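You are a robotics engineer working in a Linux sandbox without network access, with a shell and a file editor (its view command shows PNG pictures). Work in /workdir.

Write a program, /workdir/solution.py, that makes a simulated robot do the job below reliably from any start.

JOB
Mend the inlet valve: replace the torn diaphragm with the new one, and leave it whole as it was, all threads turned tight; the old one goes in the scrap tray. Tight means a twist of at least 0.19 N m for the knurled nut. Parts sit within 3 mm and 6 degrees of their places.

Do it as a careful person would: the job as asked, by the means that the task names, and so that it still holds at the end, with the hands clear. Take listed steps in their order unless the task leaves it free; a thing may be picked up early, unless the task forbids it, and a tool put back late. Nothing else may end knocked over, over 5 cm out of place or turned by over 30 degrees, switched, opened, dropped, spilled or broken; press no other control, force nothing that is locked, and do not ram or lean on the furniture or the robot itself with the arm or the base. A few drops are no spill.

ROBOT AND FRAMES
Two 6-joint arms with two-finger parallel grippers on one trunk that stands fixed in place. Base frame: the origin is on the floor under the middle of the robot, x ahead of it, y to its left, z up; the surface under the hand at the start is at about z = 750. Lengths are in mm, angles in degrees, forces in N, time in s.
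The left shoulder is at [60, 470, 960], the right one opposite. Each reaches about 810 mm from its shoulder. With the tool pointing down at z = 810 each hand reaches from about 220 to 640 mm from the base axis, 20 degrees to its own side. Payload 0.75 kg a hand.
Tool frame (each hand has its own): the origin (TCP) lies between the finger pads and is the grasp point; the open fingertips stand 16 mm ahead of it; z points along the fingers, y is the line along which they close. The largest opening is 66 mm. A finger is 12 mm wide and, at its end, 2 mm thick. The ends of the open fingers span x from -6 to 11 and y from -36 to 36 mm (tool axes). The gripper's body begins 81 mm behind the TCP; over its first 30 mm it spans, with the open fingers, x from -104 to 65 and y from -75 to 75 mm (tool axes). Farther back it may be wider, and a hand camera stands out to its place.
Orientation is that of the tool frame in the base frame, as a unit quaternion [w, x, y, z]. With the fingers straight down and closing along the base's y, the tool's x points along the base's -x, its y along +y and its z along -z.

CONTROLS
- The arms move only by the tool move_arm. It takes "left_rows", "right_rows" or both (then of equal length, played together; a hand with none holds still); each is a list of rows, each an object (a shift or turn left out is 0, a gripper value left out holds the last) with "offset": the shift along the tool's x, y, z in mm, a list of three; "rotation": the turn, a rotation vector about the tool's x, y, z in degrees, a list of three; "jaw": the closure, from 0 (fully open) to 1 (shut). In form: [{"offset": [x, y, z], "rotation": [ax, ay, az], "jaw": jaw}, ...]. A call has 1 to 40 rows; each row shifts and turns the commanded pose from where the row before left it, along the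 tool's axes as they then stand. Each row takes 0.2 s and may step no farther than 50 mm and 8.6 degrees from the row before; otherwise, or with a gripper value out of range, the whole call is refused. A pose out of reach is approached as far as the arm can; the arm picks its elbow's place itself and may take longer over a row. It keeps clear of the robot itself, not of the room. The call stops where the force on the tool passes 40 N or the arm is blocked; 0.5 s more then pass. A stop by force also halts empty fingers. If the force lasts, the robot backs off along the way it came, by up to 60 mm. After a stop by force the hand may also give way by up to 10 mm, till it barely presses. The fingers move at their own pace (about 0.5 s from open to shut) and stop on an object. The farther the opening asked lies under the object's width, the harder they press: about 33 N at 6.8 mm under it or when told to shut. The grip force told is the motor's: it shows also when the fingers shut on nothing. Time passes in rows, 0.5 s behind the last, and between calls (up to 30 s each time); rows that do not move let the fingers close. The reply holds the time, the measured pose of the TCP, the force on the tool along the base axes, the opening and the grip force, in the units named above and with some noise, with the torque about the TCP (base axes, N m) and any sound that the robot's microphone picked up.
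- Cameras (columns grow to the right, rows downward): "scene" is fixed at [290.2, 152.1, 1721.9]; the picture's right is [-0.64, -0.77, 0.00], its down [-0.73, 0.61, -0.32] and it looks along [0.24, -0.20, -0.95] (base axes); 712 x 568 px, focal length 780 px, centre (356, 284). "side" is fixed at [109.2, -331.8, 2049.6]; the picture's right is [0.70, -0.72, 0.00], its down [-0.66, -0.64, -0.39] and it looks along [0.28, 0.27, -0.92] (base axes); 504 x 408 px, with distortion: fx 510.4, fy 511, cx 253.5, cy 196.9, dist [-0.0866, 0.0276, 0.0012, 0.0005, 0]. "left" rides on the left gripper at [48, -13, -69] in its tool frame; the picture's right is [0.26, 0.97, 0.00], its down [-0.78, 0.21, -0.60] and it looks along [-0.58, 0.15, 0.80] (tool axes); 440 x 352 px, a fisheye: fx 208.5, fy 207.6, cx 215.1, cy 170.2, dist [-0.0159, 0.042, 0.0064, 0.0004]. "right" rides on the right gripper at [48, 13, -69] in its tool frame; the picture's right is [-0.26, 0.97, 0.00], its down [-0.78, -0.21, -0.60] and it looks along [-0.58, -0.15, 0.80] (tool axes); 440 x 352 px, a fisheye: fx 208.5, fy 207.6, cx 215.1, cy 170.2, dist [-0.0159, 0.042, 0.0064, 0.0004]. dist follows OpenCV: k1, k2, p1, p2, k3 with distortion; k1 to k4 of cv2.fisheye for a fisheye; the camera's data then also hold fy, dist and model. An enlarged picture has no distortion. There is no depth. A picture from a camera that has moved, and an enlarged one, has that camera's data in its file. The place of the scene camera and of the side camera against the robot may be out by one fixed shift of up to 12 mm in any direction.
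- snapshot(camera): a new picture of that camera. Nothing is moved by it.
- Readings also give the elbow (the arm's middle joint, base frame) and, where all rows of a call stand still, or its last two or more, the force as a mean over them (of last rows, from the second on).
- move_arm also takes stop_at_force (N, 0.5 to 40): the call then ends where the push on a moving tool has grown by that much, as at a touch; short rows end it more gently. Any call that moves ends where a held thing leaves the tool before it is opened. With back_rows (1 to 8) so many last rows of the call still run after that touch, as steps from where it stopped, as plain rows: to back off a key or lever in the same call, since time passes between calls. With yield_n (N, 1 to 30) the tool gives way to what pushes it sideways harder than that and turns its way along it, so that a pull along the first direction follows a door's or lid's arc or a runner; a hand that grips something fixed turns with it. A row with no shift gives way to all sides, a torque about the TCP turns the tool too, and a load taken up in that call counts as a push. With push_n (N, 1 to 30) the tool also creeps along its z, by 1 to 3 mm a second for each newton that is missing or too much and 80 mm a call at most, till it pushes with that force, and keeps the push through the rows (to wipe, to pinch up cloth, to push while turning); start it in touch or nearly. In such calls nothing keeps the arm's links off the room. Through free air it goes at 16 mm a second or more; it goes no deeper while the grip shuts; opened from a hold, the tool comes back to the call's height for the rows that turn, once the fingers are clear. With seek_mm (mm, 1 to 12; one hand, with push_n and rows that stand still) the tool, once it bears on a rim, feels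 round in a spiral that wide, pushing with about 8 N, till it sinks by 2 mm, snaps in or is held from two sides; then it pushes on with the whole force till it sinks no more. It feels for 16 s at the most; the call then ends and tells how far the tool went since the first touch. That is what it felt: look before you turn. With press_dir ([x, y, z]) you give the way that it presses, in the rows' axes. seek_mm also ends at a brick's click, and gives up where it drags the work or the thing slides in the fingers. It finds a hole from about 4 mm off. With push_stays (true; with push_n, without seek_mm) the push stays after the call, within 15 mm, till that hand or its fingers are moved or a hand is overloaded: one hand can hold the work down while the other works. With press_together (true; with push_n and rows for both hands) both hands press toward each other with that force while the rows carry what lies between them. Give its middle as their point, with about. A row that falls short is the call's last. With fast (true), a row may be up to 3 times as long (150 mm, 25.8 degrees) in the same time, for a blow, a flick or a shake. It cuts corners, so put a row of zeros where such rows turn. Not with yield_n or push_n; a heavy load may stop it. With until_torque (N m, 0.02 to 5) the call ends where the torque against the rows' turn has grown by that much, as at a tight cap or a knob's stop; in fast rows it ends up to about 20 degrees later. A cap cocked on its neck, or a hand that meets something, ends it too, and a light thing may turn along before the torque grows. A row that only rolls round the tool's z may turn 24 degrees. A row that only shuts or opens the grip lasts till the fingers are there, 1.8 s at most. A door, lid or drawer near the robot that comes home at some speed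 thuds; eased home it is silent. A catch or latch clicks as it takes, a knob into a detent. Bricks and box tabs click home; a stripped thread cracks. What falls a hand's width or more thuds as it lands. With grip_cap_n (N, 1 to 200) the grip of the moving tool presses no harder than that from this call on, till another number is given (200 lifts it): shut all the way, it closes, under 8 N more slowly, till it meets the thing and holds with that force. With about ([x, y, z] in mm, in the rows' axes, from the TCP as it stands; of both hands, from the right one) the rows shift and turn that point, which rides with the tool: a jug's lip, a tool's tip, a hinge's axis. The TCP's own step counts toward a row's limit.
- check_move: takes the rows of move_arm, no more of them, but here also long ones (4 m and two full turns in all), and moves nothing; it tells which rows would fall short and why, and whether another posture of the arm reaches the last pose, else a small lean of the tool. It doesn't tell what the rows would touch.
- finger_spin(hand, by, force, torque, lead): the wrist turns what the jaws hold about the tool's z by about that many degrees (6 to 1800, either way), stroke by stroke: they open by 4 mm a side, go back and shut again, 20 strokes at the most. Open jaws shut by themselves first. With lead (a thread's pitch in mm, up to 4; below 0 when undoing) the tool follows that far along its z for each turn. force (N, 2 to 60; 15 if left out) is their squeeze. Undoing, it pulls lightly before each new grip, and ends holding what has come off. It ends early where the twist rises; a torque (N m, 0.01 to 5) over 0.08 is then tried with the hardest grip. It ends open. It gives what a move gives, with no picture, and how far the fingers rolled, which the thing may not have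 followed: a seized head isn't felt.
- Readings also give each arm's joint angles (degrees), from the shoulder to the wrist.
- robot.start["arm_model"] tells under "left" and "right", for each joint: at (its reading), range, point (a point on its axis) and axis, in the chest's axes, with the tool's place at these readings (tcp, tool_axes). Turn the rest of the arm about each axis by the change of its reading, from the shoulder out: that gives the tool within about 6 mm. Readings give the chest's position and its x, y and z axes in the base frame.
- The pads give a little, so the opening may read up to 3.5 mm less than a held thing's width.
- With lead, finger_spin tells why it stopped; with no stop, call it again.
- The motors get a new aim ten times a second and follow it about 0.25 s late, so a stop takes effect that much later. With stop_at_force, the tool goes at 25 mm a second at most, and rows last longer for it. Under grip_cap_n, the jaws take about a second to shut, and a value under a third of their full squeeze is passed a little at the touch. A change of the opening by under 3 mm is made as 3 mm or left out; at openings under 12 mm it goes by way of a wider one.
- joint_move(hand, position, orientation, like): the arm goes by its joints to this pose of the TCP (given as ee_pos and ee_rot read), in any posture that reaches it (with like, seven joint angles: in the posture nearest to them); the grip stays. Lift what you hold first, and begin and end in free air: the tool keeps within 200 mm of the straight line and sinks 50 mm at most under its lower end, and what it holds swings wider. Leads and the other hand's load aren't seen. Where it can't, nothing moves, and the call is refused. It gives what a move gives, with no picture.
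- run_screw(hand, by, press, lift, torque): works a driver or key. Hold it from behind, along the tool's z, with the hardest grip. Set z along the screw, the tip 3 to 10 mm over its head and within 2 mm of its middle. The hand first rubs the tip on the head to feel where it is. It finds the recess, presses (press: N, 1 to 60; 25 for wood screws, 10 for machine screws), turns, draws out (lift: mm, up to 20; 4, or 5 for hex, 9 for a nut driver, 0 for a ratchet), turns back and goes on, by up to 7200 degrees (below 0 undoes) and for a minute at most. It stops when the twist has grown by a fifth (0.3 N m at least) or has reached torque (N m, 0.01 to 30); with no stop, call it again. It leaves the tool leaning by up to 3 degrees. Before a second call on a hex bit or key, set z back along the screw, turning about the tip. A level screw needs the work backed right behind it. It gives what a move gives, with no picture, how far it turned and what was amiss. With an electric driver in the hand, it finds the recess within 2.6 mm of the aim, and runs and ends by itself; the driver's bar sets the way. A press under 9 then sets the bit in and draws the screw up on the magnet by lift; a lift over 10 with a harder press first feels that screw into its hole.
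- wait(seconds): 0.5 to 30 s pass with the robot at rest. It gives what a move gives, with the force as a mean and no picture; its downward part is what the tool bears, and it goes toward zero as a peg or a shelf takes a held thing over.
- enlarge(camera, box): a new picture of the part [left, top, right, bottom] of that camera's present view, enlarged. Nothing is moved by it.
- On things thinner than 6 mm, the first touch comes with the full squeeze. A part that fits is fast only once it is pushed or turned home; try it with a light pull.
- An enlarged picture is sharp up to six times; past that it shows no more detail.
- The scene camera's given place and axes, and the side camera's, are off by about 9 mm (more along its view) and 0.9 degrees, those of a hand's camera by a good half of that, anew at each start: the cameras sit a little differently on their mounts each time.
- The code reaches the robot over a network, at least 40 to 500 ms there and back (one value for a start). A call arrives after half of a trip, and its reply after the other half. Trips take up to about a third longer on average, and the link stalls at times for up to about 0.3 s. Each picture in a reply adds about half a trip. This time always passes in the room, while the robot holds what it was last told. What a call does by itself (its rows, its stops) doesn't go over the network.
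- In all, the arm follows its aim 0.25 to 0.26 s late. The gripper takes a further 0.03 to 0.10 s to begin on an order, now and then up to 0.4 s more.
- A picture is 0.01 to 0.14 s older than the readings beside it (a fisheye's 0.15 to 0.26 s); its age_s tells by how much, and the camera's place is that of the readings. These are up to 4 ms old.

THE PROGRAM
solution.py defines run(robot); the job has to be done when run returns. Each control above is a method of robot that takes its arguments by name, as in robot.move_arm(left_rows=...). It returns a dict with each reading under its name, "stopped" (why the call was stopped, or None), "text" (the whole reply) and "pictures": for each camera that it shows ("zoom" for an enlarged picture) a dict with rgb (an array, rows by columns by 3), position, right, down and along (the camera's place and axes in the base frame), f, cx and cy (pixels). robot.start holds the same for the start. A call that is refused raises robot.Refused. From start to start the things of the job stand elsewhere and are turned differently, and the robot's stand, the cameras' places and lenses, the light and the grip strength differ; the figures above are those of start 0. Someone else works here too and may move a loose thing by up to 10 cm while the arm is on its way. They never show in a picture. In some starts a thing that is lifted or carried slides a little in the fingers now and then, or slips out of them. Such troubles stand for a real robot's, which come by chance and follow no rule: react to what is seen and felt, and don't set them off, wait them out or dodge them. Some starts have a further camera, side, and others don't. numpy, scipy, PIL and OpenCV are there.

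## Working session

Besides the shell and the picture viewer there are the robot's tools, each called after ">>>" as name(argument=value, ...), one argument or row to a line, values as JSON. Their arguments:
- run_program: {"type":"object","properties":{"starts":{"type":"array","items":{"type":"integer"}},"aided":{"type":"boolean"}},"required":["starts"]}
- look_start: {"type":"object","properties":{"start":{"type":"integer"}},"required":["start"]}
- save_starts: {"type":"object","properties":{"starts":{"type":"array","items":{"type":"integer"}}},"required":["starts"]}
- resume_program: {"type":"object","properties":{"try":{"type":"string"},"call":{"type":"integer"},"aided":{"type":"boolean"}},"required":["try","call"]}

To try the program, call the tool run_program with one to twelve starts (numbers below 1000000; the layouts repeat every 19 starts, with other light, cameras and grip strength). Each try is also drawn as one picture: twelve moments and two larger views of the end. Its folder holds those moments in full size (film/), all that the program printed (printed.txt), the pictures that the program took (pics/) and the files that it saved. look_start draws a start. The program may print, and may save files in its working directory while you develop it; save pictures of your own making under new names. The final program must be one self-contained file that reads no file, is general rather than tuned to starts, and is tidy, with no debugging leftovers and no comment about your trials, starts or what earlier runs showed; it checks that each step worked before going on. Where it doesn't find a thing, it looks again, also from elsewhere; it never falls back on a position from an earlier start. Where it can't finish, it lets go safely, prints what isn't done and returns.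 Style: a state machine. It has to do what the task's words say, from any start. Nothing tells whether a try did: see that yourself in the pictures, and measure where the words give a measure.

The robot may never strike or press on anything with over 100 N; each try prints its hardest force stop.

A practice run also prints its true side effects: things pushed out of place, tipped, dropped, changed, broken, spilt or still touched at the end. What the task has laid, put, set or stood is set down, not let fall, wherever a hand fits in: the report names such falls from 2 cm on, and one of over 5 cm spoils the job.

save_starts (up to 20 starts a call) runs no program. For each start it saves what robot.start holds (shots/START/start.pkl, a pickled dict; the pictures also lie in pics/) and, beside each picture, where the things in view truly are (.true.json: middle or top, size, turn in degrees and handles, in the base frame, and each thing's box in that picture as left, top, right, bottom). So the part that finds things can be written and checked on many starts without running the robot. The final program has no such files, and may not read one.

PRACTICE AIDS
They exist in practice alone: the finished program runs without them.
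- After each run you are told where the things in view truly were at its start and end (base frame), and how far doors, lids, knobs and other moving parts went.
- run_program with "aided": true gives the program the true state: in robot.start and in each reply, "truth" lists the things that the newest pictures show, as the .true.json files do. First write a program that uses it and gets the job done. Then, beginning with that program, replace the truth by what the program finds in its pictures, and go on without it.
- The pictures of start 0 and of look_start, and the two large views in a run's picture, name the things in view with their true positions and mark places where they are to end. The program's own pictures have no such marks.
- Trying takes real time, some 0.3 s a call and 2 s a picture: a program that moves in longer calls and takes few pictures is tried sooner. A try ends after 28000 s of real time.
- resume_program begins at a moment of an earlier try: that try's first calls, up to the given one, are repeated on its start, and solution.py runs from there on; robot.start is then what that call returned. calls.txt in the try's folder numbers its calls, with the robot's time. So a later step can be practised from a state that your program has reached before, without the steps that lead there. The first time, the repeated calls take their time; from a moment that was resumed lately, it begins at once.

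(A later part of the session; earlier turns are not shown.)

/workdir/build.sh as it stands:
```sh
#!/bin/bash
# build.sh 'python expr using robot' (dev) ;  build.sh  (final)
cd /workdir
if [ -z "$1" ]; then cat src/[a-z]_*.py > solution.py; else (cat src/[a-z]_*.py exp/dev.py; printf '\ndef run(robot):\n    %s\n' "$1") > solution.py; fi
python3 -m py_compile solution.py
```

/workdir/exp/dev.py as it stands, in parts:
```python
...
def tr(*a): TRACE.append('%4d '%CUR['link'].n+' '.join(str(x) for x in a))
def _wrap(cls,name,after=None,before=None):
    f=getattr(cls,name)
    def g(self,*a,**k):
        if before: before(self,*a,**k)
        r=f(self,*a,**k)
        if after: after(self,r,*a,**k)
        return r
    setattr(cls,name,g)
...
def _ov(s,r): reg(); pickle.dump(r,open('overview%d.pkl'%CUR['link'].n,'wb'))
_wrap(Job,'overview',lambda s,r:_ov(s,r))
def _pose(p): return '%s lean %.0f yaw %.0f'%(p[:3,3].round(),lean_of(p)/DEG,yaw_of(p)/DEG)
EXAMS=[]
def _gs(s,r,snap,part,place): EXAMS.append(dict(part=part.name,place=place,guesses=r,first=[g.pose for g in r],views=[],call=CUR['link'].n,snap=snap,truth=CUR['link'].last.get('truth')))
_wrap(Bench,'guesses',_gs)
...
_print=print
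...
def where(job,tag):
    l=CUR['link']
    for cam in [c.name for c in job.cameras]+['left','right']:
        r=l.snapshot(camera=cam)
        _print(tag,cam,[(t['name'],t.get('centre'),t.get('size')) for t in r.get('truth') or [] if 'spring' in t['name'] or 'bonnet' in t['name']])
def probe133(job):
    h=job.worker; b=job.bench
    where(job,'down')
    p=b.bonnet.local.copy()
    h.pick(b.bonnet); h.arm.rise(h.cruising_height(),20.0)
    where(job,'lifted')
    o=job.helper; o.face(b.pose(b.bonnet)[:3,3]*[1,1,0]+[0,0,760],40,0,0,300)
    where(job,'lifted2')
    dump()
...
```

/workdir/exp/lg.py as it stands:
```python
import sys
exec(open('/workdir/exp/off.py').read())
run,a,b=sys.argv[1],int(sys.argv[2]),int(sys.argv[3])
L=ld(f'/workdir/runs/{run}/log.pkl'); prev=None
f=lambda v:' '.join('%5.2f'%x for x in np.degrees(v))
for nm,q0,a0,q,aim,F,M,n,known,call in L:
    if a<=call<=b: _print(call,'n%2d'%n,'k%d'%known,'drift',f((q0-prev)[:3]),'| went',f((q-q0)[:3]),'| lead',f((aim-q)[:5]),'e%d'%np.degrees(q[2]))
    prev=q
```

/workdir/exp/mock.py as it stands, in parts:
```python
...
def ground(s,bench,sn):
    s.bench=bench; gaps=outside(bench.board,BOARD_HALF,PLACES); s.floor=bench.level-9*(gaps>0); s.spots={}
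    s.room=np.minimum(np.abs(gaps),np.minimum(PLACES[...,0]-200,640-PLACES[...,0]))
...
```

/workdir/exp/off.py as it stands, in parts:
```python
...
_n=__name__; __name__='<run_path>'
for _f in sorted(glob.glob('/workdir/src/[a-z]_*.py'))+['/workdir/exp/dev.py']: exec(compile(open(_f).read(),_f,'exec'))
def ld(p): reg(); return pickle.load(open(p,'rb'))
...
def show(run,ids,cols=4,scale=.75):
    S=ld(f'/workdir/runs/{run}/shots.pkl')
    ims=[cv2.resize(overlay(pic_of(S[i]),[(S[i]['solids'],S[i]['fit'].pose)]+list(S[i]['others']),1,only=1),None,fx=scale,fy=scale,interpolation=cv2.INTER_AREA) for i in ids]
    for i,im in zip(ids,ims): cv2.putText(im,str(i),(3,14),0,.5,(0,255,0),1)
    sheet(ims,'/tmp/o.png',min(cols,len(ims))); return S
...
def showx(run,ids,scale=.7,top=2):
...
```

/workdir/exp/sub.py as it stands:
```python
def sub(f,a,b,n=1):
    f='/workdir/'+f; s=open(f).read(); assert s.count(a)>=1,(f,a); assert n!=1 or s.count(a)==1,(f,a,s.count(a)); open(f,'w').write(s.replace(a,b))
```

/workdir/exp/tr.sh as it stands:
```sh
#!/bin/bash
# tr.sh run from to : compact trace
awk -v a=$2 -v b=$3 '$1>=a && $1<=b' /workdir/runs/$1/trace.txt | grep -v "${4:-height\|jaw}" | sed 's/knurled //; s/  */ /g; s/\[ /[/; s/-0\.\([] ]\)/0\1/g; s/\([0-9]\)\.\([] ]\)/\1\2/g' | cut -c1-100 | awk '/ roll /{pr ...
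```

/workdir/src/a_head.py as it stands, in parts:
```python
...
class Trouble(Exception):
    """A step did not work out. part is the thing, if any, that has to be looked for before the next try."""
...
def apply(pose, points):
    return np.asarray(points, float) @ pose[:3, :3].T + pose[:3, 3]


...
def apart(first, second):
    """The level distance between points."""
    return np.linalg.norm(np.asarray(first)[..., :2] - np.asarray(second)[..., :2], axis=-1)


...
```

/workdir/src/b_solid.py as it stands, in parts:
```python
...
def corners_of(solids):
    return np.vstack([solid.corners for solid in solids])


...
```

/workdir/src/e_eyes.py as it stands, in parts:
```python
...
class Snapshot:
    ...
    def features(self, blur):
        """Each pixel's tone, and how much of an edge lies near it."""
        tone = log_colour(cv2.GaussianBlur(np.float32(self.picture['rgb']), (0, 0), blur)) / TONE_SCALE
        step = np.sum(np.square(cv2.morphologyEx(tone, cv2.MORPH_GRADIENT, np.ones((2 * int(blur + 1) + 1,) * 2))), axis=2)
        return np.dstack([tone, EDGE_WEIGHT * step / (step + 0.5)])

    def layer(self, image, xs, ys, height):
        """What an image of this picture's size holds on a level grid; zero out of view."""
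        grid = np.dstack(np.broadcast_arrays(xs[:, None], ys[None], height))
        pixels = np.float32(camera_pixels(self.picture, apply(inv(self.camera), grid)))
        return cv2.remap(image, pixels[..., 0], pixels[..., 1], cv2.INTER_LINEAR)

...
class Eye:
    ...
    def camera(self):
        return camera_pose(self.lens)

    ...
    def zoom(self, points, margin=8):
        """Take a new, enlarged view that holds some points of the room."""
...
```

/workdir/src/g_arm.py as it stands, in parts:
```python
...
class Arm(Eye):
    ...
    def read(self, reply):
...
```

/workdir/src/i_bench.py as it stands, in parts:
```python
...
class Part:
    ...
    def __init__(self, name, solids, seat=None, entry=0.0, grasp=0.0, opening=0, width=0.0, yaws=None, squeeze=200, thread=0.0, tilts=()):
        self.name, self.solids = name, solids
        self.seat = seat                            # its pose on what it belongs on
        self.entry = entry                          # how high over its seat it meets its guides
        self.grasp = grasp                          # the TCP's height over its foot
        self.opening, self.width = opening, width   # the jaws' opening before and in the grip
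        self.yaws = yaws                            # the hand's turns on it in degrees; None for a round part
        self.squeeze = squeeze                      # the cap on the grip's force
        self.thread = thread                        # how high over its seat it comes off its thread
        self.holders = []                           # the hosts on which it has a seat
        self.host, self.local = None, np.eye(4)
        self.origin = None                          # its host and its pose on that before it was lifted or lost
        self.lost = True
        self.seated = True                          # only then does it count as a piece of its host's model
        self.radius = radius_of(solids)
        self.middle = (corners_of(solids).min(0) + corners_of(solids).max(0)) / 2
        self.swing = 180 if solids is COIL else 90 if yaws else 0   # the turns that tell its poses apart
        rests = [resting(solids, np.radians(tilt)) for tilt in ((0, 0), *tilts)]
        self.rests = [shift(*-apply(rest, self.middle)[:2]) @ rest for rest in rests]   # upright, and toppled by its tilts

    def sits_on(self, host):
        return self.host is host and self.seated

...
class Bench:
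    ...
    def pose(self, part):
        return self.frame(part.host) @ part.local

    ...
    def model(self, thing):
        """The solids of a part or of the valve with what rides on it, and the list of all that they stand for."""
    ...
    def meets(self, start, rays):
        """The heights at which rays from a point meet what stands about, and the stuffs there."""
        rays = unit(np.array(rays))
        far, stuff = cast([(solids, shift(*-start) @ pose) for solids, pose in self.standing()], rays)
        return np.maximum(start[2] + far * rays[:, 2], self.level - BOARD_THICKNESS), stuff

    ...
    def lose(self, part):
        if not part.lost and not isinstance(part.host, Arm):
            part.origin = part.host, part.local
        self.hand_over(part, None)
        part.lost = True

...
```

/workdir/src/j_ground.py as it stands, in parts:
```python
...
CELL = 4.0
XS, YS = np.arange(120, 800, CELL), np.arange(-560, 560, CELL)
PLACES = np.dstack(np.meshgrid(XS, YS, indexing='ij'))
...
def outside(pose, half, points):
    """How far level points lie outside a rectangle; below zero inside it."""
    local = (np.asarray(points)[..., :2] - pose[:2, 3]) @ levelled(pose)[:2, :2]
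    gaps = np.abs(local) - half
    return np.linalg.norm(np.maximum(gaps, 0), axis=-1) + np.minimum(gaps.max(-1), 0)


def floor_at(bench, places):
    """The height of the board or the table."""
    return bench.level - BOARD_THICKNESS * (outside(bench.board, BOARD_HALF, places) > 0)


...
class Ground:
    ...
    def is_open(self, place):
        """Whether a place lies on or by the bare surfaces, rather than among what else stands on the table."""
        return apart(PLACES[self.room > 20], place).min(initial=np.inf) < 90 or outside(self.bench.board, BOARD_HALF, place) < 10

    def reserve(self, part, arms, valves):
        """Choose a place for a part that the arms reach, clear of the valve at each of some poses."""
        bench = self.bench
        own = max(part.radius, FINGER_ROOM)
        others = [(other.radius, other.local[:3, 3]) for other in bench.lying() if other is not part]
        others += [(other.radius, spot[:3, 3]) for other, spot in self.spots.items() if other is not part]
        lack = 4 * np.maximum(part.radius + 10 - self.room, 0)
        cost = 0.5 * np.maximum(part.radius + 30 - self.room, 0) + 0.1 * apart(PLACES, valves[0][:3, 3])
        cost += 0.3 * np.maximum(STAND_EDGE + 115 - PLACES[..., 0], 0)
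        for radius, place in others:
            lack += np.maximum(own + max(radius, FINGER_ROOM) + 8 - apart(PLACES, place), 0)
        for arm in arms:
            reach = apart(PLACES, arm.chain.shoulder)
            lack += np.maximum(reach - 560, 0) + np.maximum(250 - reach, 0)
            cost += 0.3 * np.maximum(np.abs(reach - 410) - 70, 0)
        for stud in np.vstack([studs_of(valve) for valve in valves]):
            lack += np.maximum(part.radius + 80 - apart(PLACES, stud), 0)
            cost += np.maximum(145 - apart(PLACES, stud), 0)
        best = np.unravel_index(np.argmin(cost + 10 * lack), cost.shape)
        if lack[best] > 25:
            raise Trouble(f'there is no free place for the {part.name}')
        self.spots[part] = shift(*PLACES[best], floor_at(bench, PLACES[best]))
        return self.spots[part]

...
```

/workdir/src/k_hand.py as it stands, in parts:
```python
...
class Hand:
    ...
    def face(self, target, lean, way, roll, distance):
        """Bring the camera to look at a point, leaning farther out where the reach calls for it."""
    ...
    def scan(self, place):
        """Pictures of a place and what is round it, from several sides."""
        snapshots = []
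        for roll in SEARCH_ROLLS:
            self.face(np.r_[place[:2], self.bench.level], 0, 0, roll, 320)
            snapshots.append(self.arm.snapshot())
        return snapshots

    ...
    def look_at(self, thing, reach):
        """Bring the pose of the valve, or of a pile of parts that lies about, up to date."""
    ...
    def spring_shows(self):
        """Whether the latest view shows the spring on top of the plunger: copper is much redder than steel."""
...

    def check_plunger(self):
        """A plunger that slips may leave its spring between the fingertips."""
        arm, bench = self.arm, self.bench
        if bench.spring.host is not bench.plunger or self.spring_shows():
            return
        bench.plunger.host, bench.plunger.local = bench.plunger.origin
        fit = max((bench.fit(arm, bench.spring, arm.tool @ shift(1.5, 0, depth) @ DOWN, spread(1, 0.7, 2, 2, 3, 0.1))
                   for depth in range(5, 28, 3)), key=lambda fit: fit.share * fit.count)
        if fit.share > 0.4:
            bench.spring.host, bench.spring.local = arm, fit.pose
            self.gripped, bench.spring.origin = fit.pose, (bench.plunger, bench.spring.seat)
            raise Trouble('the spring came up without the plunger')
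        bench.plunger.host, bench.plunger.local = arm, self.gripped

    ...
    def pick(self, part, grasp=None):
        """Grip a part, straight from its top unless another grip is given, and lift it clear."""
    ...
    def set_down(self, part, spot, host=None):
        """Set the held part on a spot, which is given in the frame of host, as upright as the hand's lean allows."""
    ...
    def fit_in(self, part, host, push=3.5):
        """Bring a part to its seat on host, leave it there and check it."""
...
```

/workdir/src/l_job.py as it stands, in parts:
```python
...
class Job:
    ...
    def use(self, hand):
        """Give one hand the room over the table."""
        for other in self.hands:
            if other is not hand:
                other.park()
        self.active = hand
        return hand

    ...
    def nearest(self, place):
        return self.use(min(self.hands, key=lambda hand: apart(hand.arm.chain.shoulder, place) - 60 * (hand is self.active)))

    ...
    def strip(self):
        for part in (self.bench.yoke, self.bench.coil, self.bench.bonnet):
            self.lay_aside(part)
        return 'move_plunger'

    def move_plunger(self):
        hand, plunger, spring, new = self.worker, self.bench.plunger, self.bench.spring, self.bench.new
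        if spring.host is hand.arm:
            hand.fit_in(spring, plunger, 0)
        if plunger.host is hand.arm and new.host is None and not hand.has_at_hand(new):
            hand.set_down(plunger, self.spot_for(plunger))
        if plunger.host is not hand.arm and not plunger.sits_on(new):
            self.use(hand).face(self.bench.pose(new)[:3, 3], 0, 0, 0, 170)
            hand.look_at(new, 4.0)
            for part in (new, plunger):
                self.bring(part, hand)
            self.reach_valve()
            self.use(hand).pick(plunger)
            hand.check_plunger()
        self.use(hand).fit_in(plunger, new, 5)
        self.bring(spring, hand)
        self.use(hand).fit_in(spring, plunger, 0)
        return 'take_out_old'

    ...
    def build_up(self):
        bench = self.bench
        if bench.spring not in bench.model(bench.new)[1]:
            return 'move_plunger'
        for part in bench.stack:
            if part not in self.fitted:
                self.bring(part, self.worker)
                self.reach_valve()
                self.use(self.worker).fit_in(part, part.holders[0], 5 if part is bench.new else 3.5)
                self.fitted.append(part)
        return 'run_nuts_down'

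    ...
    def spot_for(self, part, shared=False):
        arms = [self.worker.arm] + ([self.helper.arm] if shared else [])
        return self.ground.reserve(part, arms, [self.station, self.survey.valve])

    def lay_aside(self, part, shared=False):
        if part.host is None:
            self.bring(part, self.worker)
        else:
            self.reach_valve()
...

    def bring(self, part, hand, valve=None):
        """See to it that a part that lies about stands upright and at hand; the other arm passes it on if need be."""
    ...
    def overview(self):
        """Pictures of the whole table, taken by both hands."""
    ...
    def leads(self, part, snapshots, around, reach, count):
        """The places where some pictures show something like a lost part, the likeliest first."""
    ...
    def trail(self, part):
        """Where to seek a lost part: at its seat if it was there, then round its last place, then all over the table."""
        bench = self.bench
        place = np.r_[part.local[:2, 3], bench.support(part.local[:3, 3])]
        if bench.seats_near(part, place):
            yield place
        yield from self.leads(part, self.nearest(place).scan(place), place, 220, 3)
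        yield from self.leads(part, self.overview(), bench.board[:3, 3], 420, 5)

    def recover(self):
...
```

View /tmp/o.png

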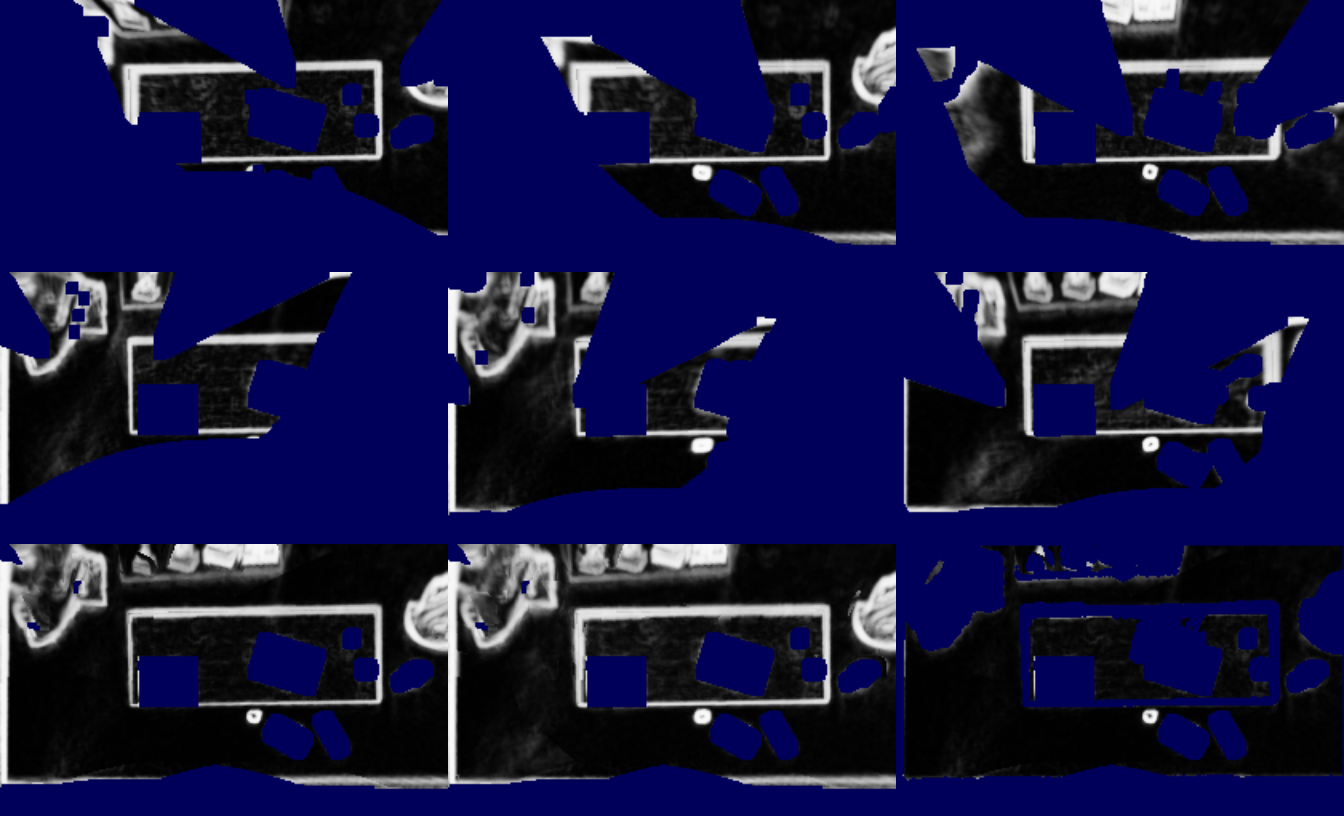

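```bash
cd /workdir && cat > /tmp/e.py <<'E'
exec(open('/workdir/exp/sub.py').read())
sub('src/j_ground.py','''    def reserve(self, part, arms, valves):''','''    def strays(self, snapshots, size):
        """The places on the bare surfaces where all pictures show something unknown, those of about a size first."""
        bench = self.bench
        points = np.dstack([PLACES, floor_at(bench, PLACES) + 5])
        least = np.full(self.room.shape, np.inf)
        for snapshot in snapshots:
            eye, seen = snapshot.camera[:3, 3], snapshot.layer(snapshot.features(1.0), XS, YS, points[..., 2])
            known = bench.meets(eye, points.reshape(-1, 3) - eye)[1].reshape(least.shape) > STUFF_NAMES.index('table')
            dark = seen[..., 0] < np.percentile(seen[self.room > 0, 0], 85) - 3.0
            hidden = cv2.dilate(cv2.morphologyEx(np.uint8(dark), cv2.MORPH_OPEN, np.ones((4, 4))) | known, np.ones((7, 7)))
            least = np.minimum(least, np.where(hidden, np.inf, seen[..., 3] / EDGE_WEIGHT))
        bare = (self.room > CELL) | (outside(bench.board, BOARD_HALF, PLACES) < -15)
        count, labels = cv2.connectedComponents(cv2.erode(np.uint8(bare & np.isfinite(least) & (least > 0.5)), np.ones((2, 2))))
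        patches = [points[labels == label] for label in range(1, count)]
        patches = [patch for patch in patches if len(patch) > 5 and self.is_open(patch.mean(0))]
        return [patch.mean(0) for patch in sorted(patches, key=lambda patch: abs(np.log(len(patch) * CELL ** 2 / (np.pi * size ** 2))))]

    def reserve(self, part, arms, valves):''')
sub('src/i_bench.py','''        self.swing = 180 if''','''        self.size = np.linalg.norm(corners_of(solids) - self.middle, axis=1).max()
        self.swing = 180 if''')
sub('src/l_job.py','''        yield from self.leads(part, self.nearest(place).scan(place), place, 220, 3)
        yield from self.leads(part, self.overview(), bench.board[:3, 3], 420, 5)
''','''        near = self.nearest(place).scan(place)
        yield from self.ground.strays(near, part.size)[:3]
        yield from self.leads(part, near, place, 220, 3)
        wide = self.overview()
        yield from self.ground.strays(near + wide, part.size)[:4]
        yield from self.leads(part, wide, bench.board[:3, 3], 420, 4)
''')
sub('src/l_job.py','''            self.lay_aside(part)
        return 'move_plunger'
''','''            self.lay_aside(part)
        return 'check_spring'

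    def check_spring(self):
        """The spring can come up caught in the bonnet's tube. It then drops out under the bonnet, or else goes back with it."""
        bench, spring, bonnet = self.bench, self.bench.spring, self.bench.bonnet
        if spring.host is bench.plunger and not self.use(self.worker).sees_spring():
            spring.host, spring.local = bonnet, np.eye(4)
        if spring.host is bonnet and self.failures.get(self.state, 0) < 3:
            bench.lose(spring)
            self.ground.spots[spring] = spring.local
            self.use(self.worker).pick(bonnet)
            self.worker.set_down(bonnet, self.spot_for(bonnet))
            raise Trouble('the spring is not on the plunger')
        return 'move_plunger'
''')
sub('src/l_job.py','''        self.bring(spring, hand)
        self.use(hand).fit_in(spring, plunger, 0)
        return''','''        if spring.host is not self.bench.bonnet:
            self.bring(spring, hand)
            self.use(hand).fit_in(spring, plunger, 0)
        return''')
sub('src/l_job.py','''        if bench.spring not in bench.model(bench.new)[1]:
''','''        if not bench.plunger.sits_on(bench.new) or not (bench.spring.sits_on(bench.plunger) or bench.spring.host is bench.bonnet):
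''')
sub('src/k_hand.py','''    def check_plunger(self):''','''    def sees_spring(self):
        """Look from one side after another whether the spring stands on the plunger."""
        plunger = self.bench.plunger
        for roll in (0, 50, -50):
            self.face(self.bench.pose(plunger)[:3, 3], 0, 0, roll, 170)
            self.look_at(plunger, 1.0)
            self.arm.zoom(apply(self.bench.pose(plunger), corners_of(self.bench.model(plunger)[0])))
            if self.spring_shows():
                return True
        return False

    def check_plunger(self):''')
sub('exp/dev.py','''_wrap(Job,'overview',lambda s,r:_ov(s,r))''','''_wrap(Job,'overview',lambda s,r:_ov(s,r))
_wrap(Hand,'scan',lambda s,r,p:_ov(s,r))
_wrap(Ground,'strays',lambda s,r,*a:CUR and tr('  strays',[p.round().tolist() for p in r]))
def at(job,state): job.state=state; return job''')
E
python3 /tmp/e.py && python3 - <<'E'
s=open('/workdir/exp/dev.py').read()
s=s[:s.index('def probe133(job)')]
open('/workdir/exp/dev.py','w').write(s)
E
cat exp/spring.py; ./build.sh "drive(at(load(robot,'/workdir/runs/050_start133/s0414_move_plunger.pkl'),'check_spring'),'build_up')"
```

```text
import sys
exec(open('/workdir/exp/off.py').read())
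ims=[]
def red(v,pose,z):
    side=unit(inv(pose)[:2,3]); pts=[np.r_[5*side+y*side[::-1]*[1,-1],z+h] for y in(-1.5,0,1.5) for h in np.arange(-4,4,.5)]
    px=v.project(apply(pose,pts)); 
    return np.median(log_colour(v.colours(px[None]))[...,1]) if v.inside(px).mean()>.5 else np.nan
for run in sys.argv[1:]:
    S=ld(f'/workdir/runs/{run}/shots.pkl'); out=[]
    for tag,z0,k in(('plunger@hand',0,0),('plunger',0,-1),('new diaphragm',13.6,-1)):
        I=[i for i,s in enumerate(S) if s['tag']==tag]
        if not I: continue
        s=S[I[k]]; v=View(pic_of(s)); p=(s['guess'] if k==0 else s['fit'].pose)@shift(z=z0)
        out.append('%.2f/%.2f'%(red(v,p,20),red(v,p,33)))
        if k==0: ims.append(cv2.resize(pic_of(s)['rgb'],(150,150),interpolation=cv2.INTER_AREA)); out.append('(%.2f)'%s['fit'].share)
    _print(run,*out)
sheet(ims,'/tmp/o.png',7)
```

>>> resume_program(
  try="050_start133",
  call=414,
  aided=true,
)

```text
start 133: the program ran to its end; ended at 852 s after 187 calls; force stops 0; side effects: none; picture: runs/055_start133/film.png
truly, at the start (base frame, mm): inlet valve body middle [527.0, -127.0, 816.0], turned -110.0 degrees; new diaphragm middle [475.0, -358.0, 770.0], turned -3.0 degrees; valve bonnet middle [527.0, -127.0, 832.0], turned -110.0 degrees; spacer ring middle [527.0, -127.0, 819.0], turned -110.0 degrees; solenoid coil middle [516.0, -123.0, 839.0], turned -110.0 degrees; yoke plate middle [527.0, -127.0, 857.0], turned -110.0 degrees; coil plug middle [494.0, -114.0, 842.0], turned -110.0 degrees; knurled nut middle [540.0, -91.0, 869.0], turned -110.0 degrees; knurled nut middle [514.0, -162.0, 869.0], turned -110.0 degrees; inlet scrap top [448.0, 134.0, 763.0], turned -89.0 degrees; scrap tray middle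 [448.0, 134.0, 770.0], turned -89.0 degrees; inlet valve parts board middle [510.0, -80.0, 754.0], turned -89.0 degrees
truly, at the end (base frame, mm): inlet valve body middle [487.0, -162.0, 816.0], turned -107.0 degrees; new diaphragm middle [474.0, -360.0, 770.0], turned -4.0 degrees; plunger middle [475.0, -360.0, 789.0], turned 178.0 degrees; return spring middle [475.0, -360.0, 805.0], turned -155.0 degrees; valve bonnet middle [352.0, -467.0, 781.0], turned 179.0 degrees; spacer ring middle [352.0, -466.0, 768.0], turned 180.0 degrees; solenoid coil middle [455.0, -464.0, 765.0], turned -151.0 degrees; yoke plate middle [311.0, -275.0, 754.0], turned -150.0 degrees; coil plug middle [443.0, -444.0, 768.0], turned -151.0 degrees; knurled nut middle [359.0, -80.0, 757.0], turned 5.0 degrees; knurled nut middle [551.0, -323.0, 766.0], turned -25.0 degrees; torn diaphragm middle [291.0, -34.0, 761.0], turned -120.0 degrees; inlet scrap top [447.0, 133.0, 763.0], turned -89.0 degrees; inlet valve parts board middle [509.0, -81.0, 754.0], turned -89.0 degrees; scrap tray middle [447.0, 133.0, 770.0], turned -89.0 degrees; green shorts middle [702.0, 429.0, 781.0], its own corners (two of the hem, then the upper outer ends) [[742.0, 475.0, 751.0], [636.0, 456.0, 751.0], [624.0, 444.0, 784.0], [699.0, 534.0, 752.0]], the middle of its top edge [622.0, 394.0, 807.0], 22% lying open
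check_spring: the spring is not on the plunger @452
```

```bash
cd /workdir && exp/tr.sh 055_start133 414 580 "settle\|valve\|bonnet@"
```

```text
 414 === STATE check_spring t 617
 419 spring_shows False
 423 spring_shows False
 427 spring_shows False
 427 PICK right bonnet t 630
 431 see#3 r bonnet 0.88 n150 [-0.3 0.4 -1.4 0 0 0.1]
 433 see#4 r bonnet 0.99 n146 [1.3 -0.7 -1.1 0 -0.1 0 ]
 437 jaw 0 19.0
 440 spot bonnet [360 -464 749]
 440 SET_DOWN right bonnet t 644
 448 sink left 4.6 [1.3 -0.3] F 21.6
 450 jaw 36 36.0
 452 see#7 r bonnet 1.00 n143 [-0.7 0.3 1.6 0.2 -0.2 -0.2]
 452 PRINT check_spring: the spring is not on the plunger
 452 === STATE recover t 660
 454 jaw 48.0 47.9
 469 strays [[456.0, 218.0, 764.0], [528.0, 252.0, 755.0], [316.0, -159.0, 755.0], [790.0, 325.0, 75
 471 EXAMINE left spring t 689
 475 exam#0 -2/0.29/L0; -3/0.41/L90; -5/0.42/L90
 479 exam#1 -3/0.47/L0; -5/0.54/L90; -9/0.41/L90
 482 exam#1 -8/0.48/L5; -24/0.32/L0; -27/0.26/L90
 482 refined -8 -> -8 [424 182 760] lean 5 yaw 0
 482 EXAMINE left spring t 706
 486 exam#2 -19/0.34/L90; -25/0.30/L90; -28/0.13/L0
 491 exam#3 -19/0.33/L90; -35/0.26/L90; -36/0.17/L0
 495 exam#4 -12/0.36/L90; -18/0.23/L90; -26/0.24/L90
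 497 EXAMINE right spring t 731
 501 exam#5 56/0.94/L3; -5/0.47/L95; -10/0.42/L90
 504 exam#5 113/0.95/L1; 0/0.56/L94; 0/0.57/L86
 507 exam#5 168/0.94/L1; -27/0.34/L86; -35/0.29/L94
 507 refined 168 -> 168 [314 -160 749] lean 1 yaw -0
 507 FOUND spring [314 -160 749] lean 1 yaw -0 on None 168 0.94
 507 === STATE check_spring t 747
 507 === STATE move_plunger t 747
 510 see#9 r new diaphragm 0.82 n265 [-0.8 -1.7 1.2 -0.5 0.1 0 ]
 510 PICK right plunger t 752
 518 jaw 0 10.2
 521 see#12 r plunger@hand 0.54 n61 [0.1 0.4 0.2 -0.7 1.2 -0.1]
 521 PICK right plunger t 765
 521 INSERT right plunger t 765
 526 see#13 r new diaphragm 0.82 n314 [-0.1 -0.4 -1.5 0.1 0 0 ]
 528 see#14 r new diaphragm 0.93 n308 [0.2 -0.1 1.1 0 -0.1 0 ]
 529 see#15 r plunger@hand 0.47 n62 [1.3 0.1 -0.6 0.1 0.6 0 ]
 531 poise [-0.2 -0.3] up 3.7 elbow 97
 532 dip lag -0.8 F 2.4
 533 sink left 2.8 [-0.1 0.2] F 11.2
 535 jaw 26 26.5
 537 see#16 r new diaphragm 0.92 n320 [0.5 0.3 0.5 -0.1 0 0 ]
 538 see#17 r plunger 0.90 n72 [-0.2 -0.2 -1.3 -0.1 -0.1 0 ]
 538 sits True [0.2 0.2 -1.3 -0.2 0.2 -179.9]
 538 PICK right spring t 783
 543 see#18 r spring 0.92 n90 [-0.8 -1.8 -0.6 0.5 -0.2 0 ]
 545 see#19 r spring 0.75 n100 [1.4 1.4 0.8 0 0 0 ]
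 548 jaw 0 10.9
 551 see#20 r spring@hand 0.36 n54 [0.3 0 0.3 0 -0.1 0 ]
 551 see#21 r spring@hand 0.36 n54 [0.3 -0.1 0.1 0.8 -0.5 0 ]
 551 INSERT right spring t 798
 556 see#22 r new diaphragm 0.84 n262 [0 -0.1 -1 0.1 -0.3 0 ]
 558 see#23 r new diaphragm 0.85 n291 [0.2 -0.1 0.7 0 0.2 0 ]
 559 see#24 r spring@hand 0.49 n64 [-0.4 0.8 -0.2 0.1 -0.2 0 ]
 566 poise [-0.6 -0.2] up 3.9 elbow 97
 568 dip lag -1.1 F 2.9
 569 sink left 0.7 [-0.2 -0.2] F 5.1
 571 jaw 26 25.8
 573 see#25 r new diaphragm 0.81 n274 [0.1 0.1 0.2 0 0.1 0 ]
 574 see#26 r spring 0.80 n107 [0.3 -0.5 0.3 0.2 -0.3 0 ]
 574 sits True [0 0.5 0.3 0.5 0.1 150 ]
 574 === STATE take_out_old t 820
 574 PICK right torn diaphragm t 820
```

```bash
cd /workdir && cat > /tmp/e.py <<'E'
exec(open('/workdir/exp/sub.py').read())
sub('src/j_ground.py','''    def strays(self, snapshots, size):
        """The places on the bare surfaces where all pictures show something unknown, those of about a size first."""''','''    def strays(self, snapshots, part):
        """The places on the bare surfaces where all pictures show something unknown, the likeliest for a lost part first."""''')
sub('src/j_ground.py','''        patches = [patch for patch in patches if len(patch) > 5 and self.is_open(patch.mean(0))]
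        return [patch.mean(0) for patch in sorted(patches, key=lambda patch: abs(np.log(len(patch) * CELL ** 2 / (np.pi * size ** 2))))]
''','''        patches.sort(key=lambda patch: abs(np.log(len(patch) / np.pi * (CELL / part.size) ** 2)) + apart(patch[0], part.local[:3, 3]) / 120)
        return [patch.mean(0) for patch in patches if len(patch) > 5 and self.is_open(patch.mean(0))]
''')
sub('src/l_job.py','strays(near, part.size)','strays(near, part)')
sub('src/l_job.py','strays(near + wide, part.size)','strays(near + wide, part)')
E
python3 /tmp/e.py; ls runs/050_start123/s0* runs/050_start124/s0*; ./build.sh "drive(spill(load(robot,'/workdir/runs/050_start123/$(ls runs/050_start123 | grep move_plunger | head -1)'),[('plunger',0,(-20,-110,0))]),'take_out_old')"; tail -1 solution.py
```

```text
runs/050_start123/s0000_find_valve.pkl
runs/050_start123/s0007_look_round.pkl
runs/050_start123/s0069_plan.pkl
runs/050_start123/s0112_bring_near.pkl
runs/050_start123/s0176_take_off_nuts.pkl
runs/050_start123/s0360_strip.pkl
runs/050_start123/s0436_move_plunger.pkl
runs/050_start123/s0469_take_out_old.pkl
runs/050_start123/s0494_build_up.pkl
runs/050_start123/s0672_run_nuts_down.pkl
runs/050_start123/s0887_line_up_coil.pkl
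runs/050_start123/s0892_tighten.pkl
runs/050_start123/s0992_put_back.pkl
runs/050_start123/s0992_scrap_old.pkl
runs/050_start124/s0000_find_valve.pkl
runs/050_start124/s0007_look_round.pkl
runs/050_start124/s0069_plan.pkl
runs/050_start124/s0113_bring_near.pkl
runs/050_start124/s0150_take_off_nuts.pkl
runs/050_start124/s0343_strip.pkl
runs/050_start124/s0427_move_plunger.pkl
runs/050_start124/s0460_take_out_old.pkl
runs/050_start124/s0488_build_up.pkl
runs/050_start124/s0660_run_nuts_down.pkl
runs/050_start124/s0842_line_up_coil.pkl
runs/050_start124/s0847_tighten.pkl
runs/050_start124/s0916_scrap_old.pkl
runs/050_start124/s0943_put_back.pkl
runs/050_start124/s0980_inspect.pkl
runs/050_start124/s0984_done.pkl
    drive(spill(load(robot,'/workdir/runs/050_start123/s0436_move_plunger.pkl'),[('plunger',0,(-20,-110,0))]),'take_out_old')
```

>>> resume_program(
  try="050_start123",
  call=436,
  aided=true,
)

```text
start 123: the program ran to its end; ended at 1878 s after 690 calls; force stops 2, the hardest at 48 N; side effects: none; picture: runs/056_start123/film.png
truly, at the start (base frame, mm): inlet valve body middle [469.0, 47.0, 816.0], turned -75.0 degrees; new diaphragm middle [482.0, -122.0, 770.0], turned -99.0 degrees; valve bonnet middle [469.0, 47.0, 832.0], turned -75.0 degrees; spacer ring middle [469.0, 47.0, 819.0], turned -75.0 degrees; solenoid coil middle [458.0, 44.0, 839.0], turned -75.0 degrees; yoke plate middle [469.0, 47.0, 857.0], turned -75.0 degrees; coil plug middle [435.0, 38.0, 842.0], turned -75.0 degrees; knurled nut middle [459.0, 84.0, 869.0], turned -75.0 degrees; knurled nut middle [479.0, 11.0, 869.0], turned -75.0 degrees; inlet scrap top [459.0, 272.0, 763.0], turned -96.0 degrees; inlet valve parts board middle [498.0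, 52.0, 754.0], turned -96.0 degrees; scrap tray middle [459.0, 272.0, 770.0], turned -96.0 degrees
truly, at the end (base frame, mm): inlet valve body middle [442.0, 86.0, 816.0], turned -78.0 degrees; new diaphragm middle [302.0, 32.0, 761.0], turned -70.0 degrees; plunger middle [445.0, -41.0, 765.0], turned -124.0 degrees; return spring middle [468.0, -55.0, 765.0], turned -124.0 degrees; valve bonnet middle [314.0, 277.0, 781.0], turned -31.0 degrees; spacer ring middle [313.0, 277.0, 768.0], turned -30.0 degrees; solenoid coil middle [382.0, 444.0, 765.0], turned -62.0 degrees; yoke plate middle [500.0, 452.0, 754.0], turned -1.0 degrees; coil plug middle [361.0, 433.0, 768.0], turned -62.0 degrees; knurled nut middle [275.0, 104.0, 757.0], turned 8.0 degrees; knurled nut middle [375.0, 353.0, 757.0], turned 65.0 degrees; torn diaphragm middle [442.0, 86.0, 800.0], turned -77.0 degrees; inlet scrap top [459.0, 273.0, 763.0], turned -96.0 degrees; scrap tray middle [459.0, 273.0, 770.0], turned -96.0 degrees; teal napkin middle [619.0, -406.0, 769.0], its own corners [[691.0, -414.0, 752.0], [665.0, -487.0, 751.0], [624.0, -436.0, 799.0], [642.0, -322.0, 751.0]], 26% lying open
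move_plunger: spilt plunger @459
move_plunger: the hand does not get down to the plunger @672
move_plunger: no hand gets at the plunger @737
move_plunger: the hand does not get down to the plunger @932
move_plunger: a pose is beyond the right arm's joints @1111
move_plunger: no hand gets at the plunger @1124
Not done: move_plunger is given up. @1124
Not done: the new diaphragm is not fitted; the bonnet is not fitted; the spacer ring is not fitted; the coil is not fitted; the yoke is not fitted; the nuts are not tightened; the torn diaphragm is not in the scrap tray. @1126
twists []
```

```bash
cd /workdir && exp/tr.sh 056_start123 455 740 "valve\|jaw" | cut -c1-150; sed -n 68,90p exp/off.py
```

```text
 455 SOUND heard: thud
 459 PRINT move_plunger: spilt plunger
 459 === STATE recover t 683
 475 strays [[455.0, -41.0, 762.0], [467.0, -238.0, 762.0], [388.0, 290.0, 753.0], [374.0, -230.0, 7
 477 EXAMINE right plunger t 711
 481 exam#0 80/0.95/L94-sp; 48/0.70/L90; 39/0.66/L90
 485 exam#0 124/0.78/L93-sp; 82/0.71/L87; 47/0.50/L88
 488 exam#0 123/0.49/L91-sp; 45/0.34/L87; 12/0.35/L88
 488 refined 123 -> 123 [433 -29 761] lean 91 yaw 87
 488 EXAMINE right plunger t 730
 493 exam#1 -31/0.34/L90-sp; -31/0.09/L0-sp; -32/0.35/L90-sp
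 497 exam#2 -14/0.32/L0-sp; -16/0.41/L90-sp; -31/0.03/L0-sp
 501 exam#3 -15/0.39/L90-sp; -18/0.25/L0-sp; -19/0.24/L0-sp
 503 EXAMINE left plunger t 755
 507 exam#4 -9/0.45/L90; -9/0.33/L0; -12/0.36/L0
 510 exam#4 -21/0.41/L90-sp; -31/0.05/L0; -34/0.19/L0-sp
 513 exam#4 -28/0.40/L90-sp; -42/0.33/L0-sp; -44/0.32/L0
 513 refined -63 -> -63 [407 270 759] lean 90 yaw 108
 515 EXAMINE right plunger t 778
 519 exam#5 79/0.96/L95-sp; 57/0.73/L90; 44/0.72/L90-sp
 523 exam#5 129/0.79/L93-sp; 71/0.67/L97-sp; 51/0.47/L91
 526 exam#5 90/0.31/L93-sp; 40/0.36/L97-sp; 15/0.36/L91
 526 refined 90 -> 90 [430 -28 758] lean 93 yaw 169
 529 EXAMINE left plunger t 809
 533 exam#6 9/0.64/L0; 3/0.54/L0; 0/0.00/L0-sp
 536 exam#6 9/0.77/L0; 0/0.00/L0-sp; 0/0.00/L90-sp
 539 exam#6 5/0.12/L0; 1/0.73/L0-sp; 0/0.00/L0-sp
 539 refined -87 -> -87 [441 114 804] lean 92 yaw -63
 541 EXAMINE right plunger t 834
 545 exam#7 69/0.91/L91-sp; 68/0.85/L93-sp; 34/0.62/L91
 548 exam#7 117/0.80/L93-sp; 100/0.72/L92-sp; 84/0.74/L86
 552 exam#7 107/0.45/L93-sp; 88/0.44/L92-sp; 59/0.39/L86
 552 refined 107 -> 107 [429 -29 759] lean 93 yaw 136
 572 strays [[454.0, -41.0, 762.0], [581.0, -532.0, 753.0]]
 574 EXAMINE right plunger t 882
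 578 exam#8 73/0.96/L94-sp; 51/0.75/L90; 37/0.70/L91-sp
 581 exam#8 116/0.79/L93-sp; 69/0.68/L87; 53/0.61/L95-sp
 584 exam#8 113/0.48/L91-sp; 40/0.38/L87; 33/0.43/L84
 584 refined 113 -> 113 [434 -29 761] lean 91 yaw 110
 584 EXAMINE right plunger t 900
 589 exam#9 -13/0.25/L90-sp; -16/0.38/L90-sp; -19/0.17/L0-sp
 593 exam#10 17/0.62/L90-sp; 3/0.51/L91-sp; -5/0.43/L0-sp
 596 exam#10 30/0.59/L90-sp; 9/0.53/L92-sp; -1/0.45/L0-sp
 596 refined 30 -> 30 [568 -566 751] lean 90 yaw 19
 596 EXAMINE right plunger t 921
 600 exam#11 76/0.96/L95-sp; 73/0.96/L94-sp; 46/0.71/L93
 603 exam#11 122/0.79/L93-sp; 117/0.78/L93-sp; 36/0.61/L89-sp
 606 exam#11 117/0.48/L94-sp; 100/0.42/L93-sp; 13/0.39/L89-sp
 606 refined 117 -> 117 [433 -29 761] lean 94 yaw 157
 606 EXAMINE right plunger t 945
 611 exam#12 79/0.91/L93-sp; 46/0.75/L91-sp; 43/0.69/L90
 614 exam#12 115/0.78/L90-sp; 94/0.80/L91-sp; 77/0.65/L87
 617 exam#12 95/0.40/L90-sp; 83/0.44/L91-sp; 70/0.47/L85
 617 refined 95 -> 95 [429 -28 758] lean 90 yaw -40
 619 EXAMINE left plunger t 1000
 623 exam#13 20/0.58/L81; 14/0.59/L91-sp; 13/0.52/L12-sp
 627 exam#13 -27/0.21/L12-sp; -32/0.21/L76-sp; -33/0.19/L91-sp
 630 exam#13 -33/0.43/L12-sp; -56/0.33/L76-sp; -57/0.43/L85-sp
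 630 refined -33 -> -33 [805 244 759] lean 12 yaw 1
 630 EXAMINE left plunger t 1019
 635 exam#14 37/0.65/L88; 28/0.71/L87-sp; 25/0.64/L88-sp
 638 exam#14 0/0.40/L2-sp; -24/0.18/L7-sp; -30/0.33/L3
 641 exam#14 -46/0.06/L2-sp; -69/0.16/L7-sp; -73/0.09/L87-sp
 641 refined -46 -> -46 [859 300 750] lean 2 yaw -0
 641 FOUND plunger [433 -29 761] lean 91 yaw 87 on None 123 0.85
 643 EXAMINE right spring t 1045
 647 exam#15 62/0.87/L94; 60/0.83/L86; 25/0.70/L6
 651 exam#15 107/0.75/L91; 107/0.76/L89; 29/0.53/L6
 654 exam#15 147/0.76/L91; 147/0.76/L90; 28/0.49/L6
 654 refined 147 -> 147 [461 -49 762] lean 91 yaw 139
 654 FOUND spring [461 -49 762] lean 91 yaw 139 on None 147 0.82
 654 === STATE move_plunger t 1063
 660 see#5 l new diaphragm 0.85 n269 [0.6 -0.5 0.8 -0.2 0.1 0 ]
 660 pinch right 19.6 lean 75 slant 16
 660 pinch left inf False
 660 spot plunger [272 -44 748]
 662 PICK right plunger t 1081
 666 see#6 r plunger 0.50 n74 [5.9 1 -1.2 0 0.9 0 ]
 667 see#7 r plunger 0.47 n48 [8.5 -0.1 -1.8 2.1 -0.2 0 ]
 669 see#8 r plunger 0.48 n89 [-0.7 -0.5 0.7 -0.1 -0.1 0 ]
 670 see#9 r plunger 0.70 n72 [15.7 -2.6 0.5 0.6 1.6 0 ]
 672 STOP stopped in row 3 (right hand): the force on the tool passed its limit at 48 N (the reading
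 672 settle [-8.3 -1.9 -25.6]
 672 PRINT move_plunger: the hand does not get down to the plunger
 672 === STATE recover t 1092
 689 strays [[440.0, -31.0, 762.0], [310.0, -162.0, 753.0], [273.0, -230.0, 753.0], [574.0, 341.0, 7
 689 EXAMINE right plunger t 1118
 693 exam#16 75/0.79/L95; 41/0.41/L89; -24/0.26/L0
 696 exam#16 92/0.58/L96; 9/0.35/L89; -32/0.41/L0
 699 exam#16 77/0.43/L96; -23/0.36/L89; -47/0.27/L0
 699 refined 77 -> 77 [430 -30 758] lean 96 yaw 104
 699 EXAMINE right plunger t 1135
 703 exam#17 -19/0.36/L90; -22/0.23/L0; -32/0.30/L90
 707 exam#18 -30/0.20/L0; -36/0.34/L90; -37/0.15/L0
 711 exam#19 -37/0.33/L90; -41/0.32/L90; -51/0.31/L90
 711 EXAMINE right plunger t 1154
 720 EXAMINE right plunger t 1171
 724 exam#23 94/0.93/L95; 4/0.52/L89; -25/0.27/L0
 728 exam#23 161/0.80/L94; 17/0.56/L87; -23/0.57/L0
 731 exam#23 148/0.44/L94; -3/0.42/L87; -51/0.46/L0
 731 refined 148 -> 148 [430 -29 759] lean 94 yaw 141
 731 FOUND plunger [430 -29 759] lean 94 yaw 141 on None 148 0.87
 731 === STATE move_plunger t 1189
 737 see#11 l new diaphragm 0.85 n269 [-2.5 0.8 0 0.1 0 0 ]
 737 pinch right inf False
 737 pinch left inf False
 737 PRINT move_plunger: no hand gets at the plunger
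 737 === STATE recover t 1201
def showx(run,ids,scale=.7,top=2):
    X=ld(f'/workdir/runs/{run}/exams.pkl'); ims=[]
    for i in ids:
        e=X[i]; gs=sorted(e['guesses'],key=lambda g:-g['merit'])
        for k,v in enumerate(e['views']):
            pic=pic_of(v)
            for g,c in list(zip(gs,[(255,0,255),(0,255,255),(255,255,0)]))[:top][::-1]: pic={**pic,'rgb':overlay(pic,[(g['solids'],g['fits'][k].pose)]+v['others'],1,c,1)}
            im=cv2.resize(pic['rgb'],None,fx=scale,fy=scale,interpolation=cv2.INTER_AREA); cv2.putText(im,str(i),(3,14),0,.5,(0,255,0),1); ims.append(im)
    sheet(ims,'/tmp/o.png',min(len(ims),3 if scale>.55 else 6)); return X
```

```bash
cd /workdir && cat > /tmp/a.py <<'E'
exec(open('/workdir/exp/off.py').read())
X=showx('056_start123',[0],.75,1); a=cv2.imread('/tmp/o.png')
S=show('056_start123',[6,7,9],3,.75); b=cv2.imread('/tmp/o.png'); cv2.imwrite('/tmp/o.png',np.vstack([a,b]))
for i in(6,7,9): _print([(t['name'],t['centre'],t['size']) for t in S[i]['truth'] if t['name'] in('plunger','return spring')], apply(S[i]['cam']@S[i]['fit'].pose,[[0,0,0],[0,0,33]]).round(1).tolist())
E
python3 -W ignore /tmp/a.py; python3 -W ignore exp/lg.py 056_start123 662 675; grep "STOP\|PRINT\|pinch" runs/056_start123/trace.txt | tail -16
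```

```text
[('plunger', [444.0, -41.0, 765.0], [12.0, 12.0, 33.0]), ('return spring', [468.0, -55.0, 765.0], [12.0, 12.0, 13.0])] [[432.9, -27.4, 754.8], [460.1, -46.0, 753.8]]
[('plunger', [444.0, -41.0, 765.0], [12.0, 12.0, 33.0]), ('return spring', [468.0, -55.0, 765.0], [12.0, 12.0, 13.0])] [[431.8, -27.9, 752.1], [458.3, -47.5, 751.7]]
[('plunger', [444.0, -41.0, 765.0], [12.0, 12.0, 33.0]), ('return spring', [468.0, -55.0, 765.0], [12.0, 12.0, 13.0])] [[430.7, -29.9, 736.4], [457.0, -49.7, 735.0]]
662 n16 k1 drift  0.04  0.10 -0.18 | went -50.79 -38.82 33.53 | lead -0.34 -1.26 -0.01  0.07  0.27 e117
664 n16 k1 drift  0.61 -1.37  0.07 | went 32.76 69.72 -84.12 | lead -0.07 -1.02  0.59  0.29 -0.90 e32
665 n 5 k1 drift  0.00  0.00  0.00 | went -0.04  8.68  0.92 | lead -0.03  0.53 -2.36 -0.11  1.20 e33
668 n 3 k1 drift  0.02  0.11 -0.06 | went  0.93  1.50  4.64 | lead  0.04  0.08 -1.13  0.21  0.48 e38
671 n 5 k1 drift -0.02 -0.02  0.04 | went -0.70  0.79  0.56 | lead  0.50  1.97  0.25 -0.49 -1.40 e39
672 n 3 k0 drift  0.00  0.00  0.00 | went -0.04  0.06 -0.07 | lead  0.00  0.00  0.00  0.00  0.00 e39
673 n 1 k0 drift  0.00  0.00  0.00 | went  0.01  0.00 -0.04 | lead  0.03  0.88 -0.65 -0.11 -0.09 e38
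674 n 1 k0 drift  0.00  0.00  0.00 | went -0.05 -0.06  0.04 | lead  0.08  0.94 -0.69 -0.32  0.58 e39
675 n 7 k0 drift  0.00  0.00  0.00 | went  0.02 -0.41 -1.71 | lead  0.05 -1.63 -0.03  0.04  0.05 e37
 672 PRINT move_plunger: the hand does not get down to the plunger
 737   pinch right inf False
 737   pinch left inf False
 737 PRINT move_plunger: no hand gets at the plunger
 921   pinch right 18.5 lean 72 slant 16
 921   pinch left inf False
 932   STOP stopped in row 5 (right hand): the force on the tool passed its limit at 40 N (the readings are from
 932 PRINT move_plunger: the hand does not get down to the plunger
1100   pinch right 19.7 lean 75 slant 17
1100   pinch left inf False
1111 PRINT move_plunger: a pose is beyond the right arm's joints
1124   pinch right inf False
1124   pinch left inf False
1124 PRINT move_plunger: no hand gets at the plunger
1124 PRINT Not done: move_plunger is given up.
1126 PRINT Not done: the new diaphragm is not fitted; the bonnet is not fitted; the spacer ring is not fitted; the coil is not fitted; the yoke is not fitted; the nuts are not tightened; the torn diaphragm is not in the scrap tray.
```

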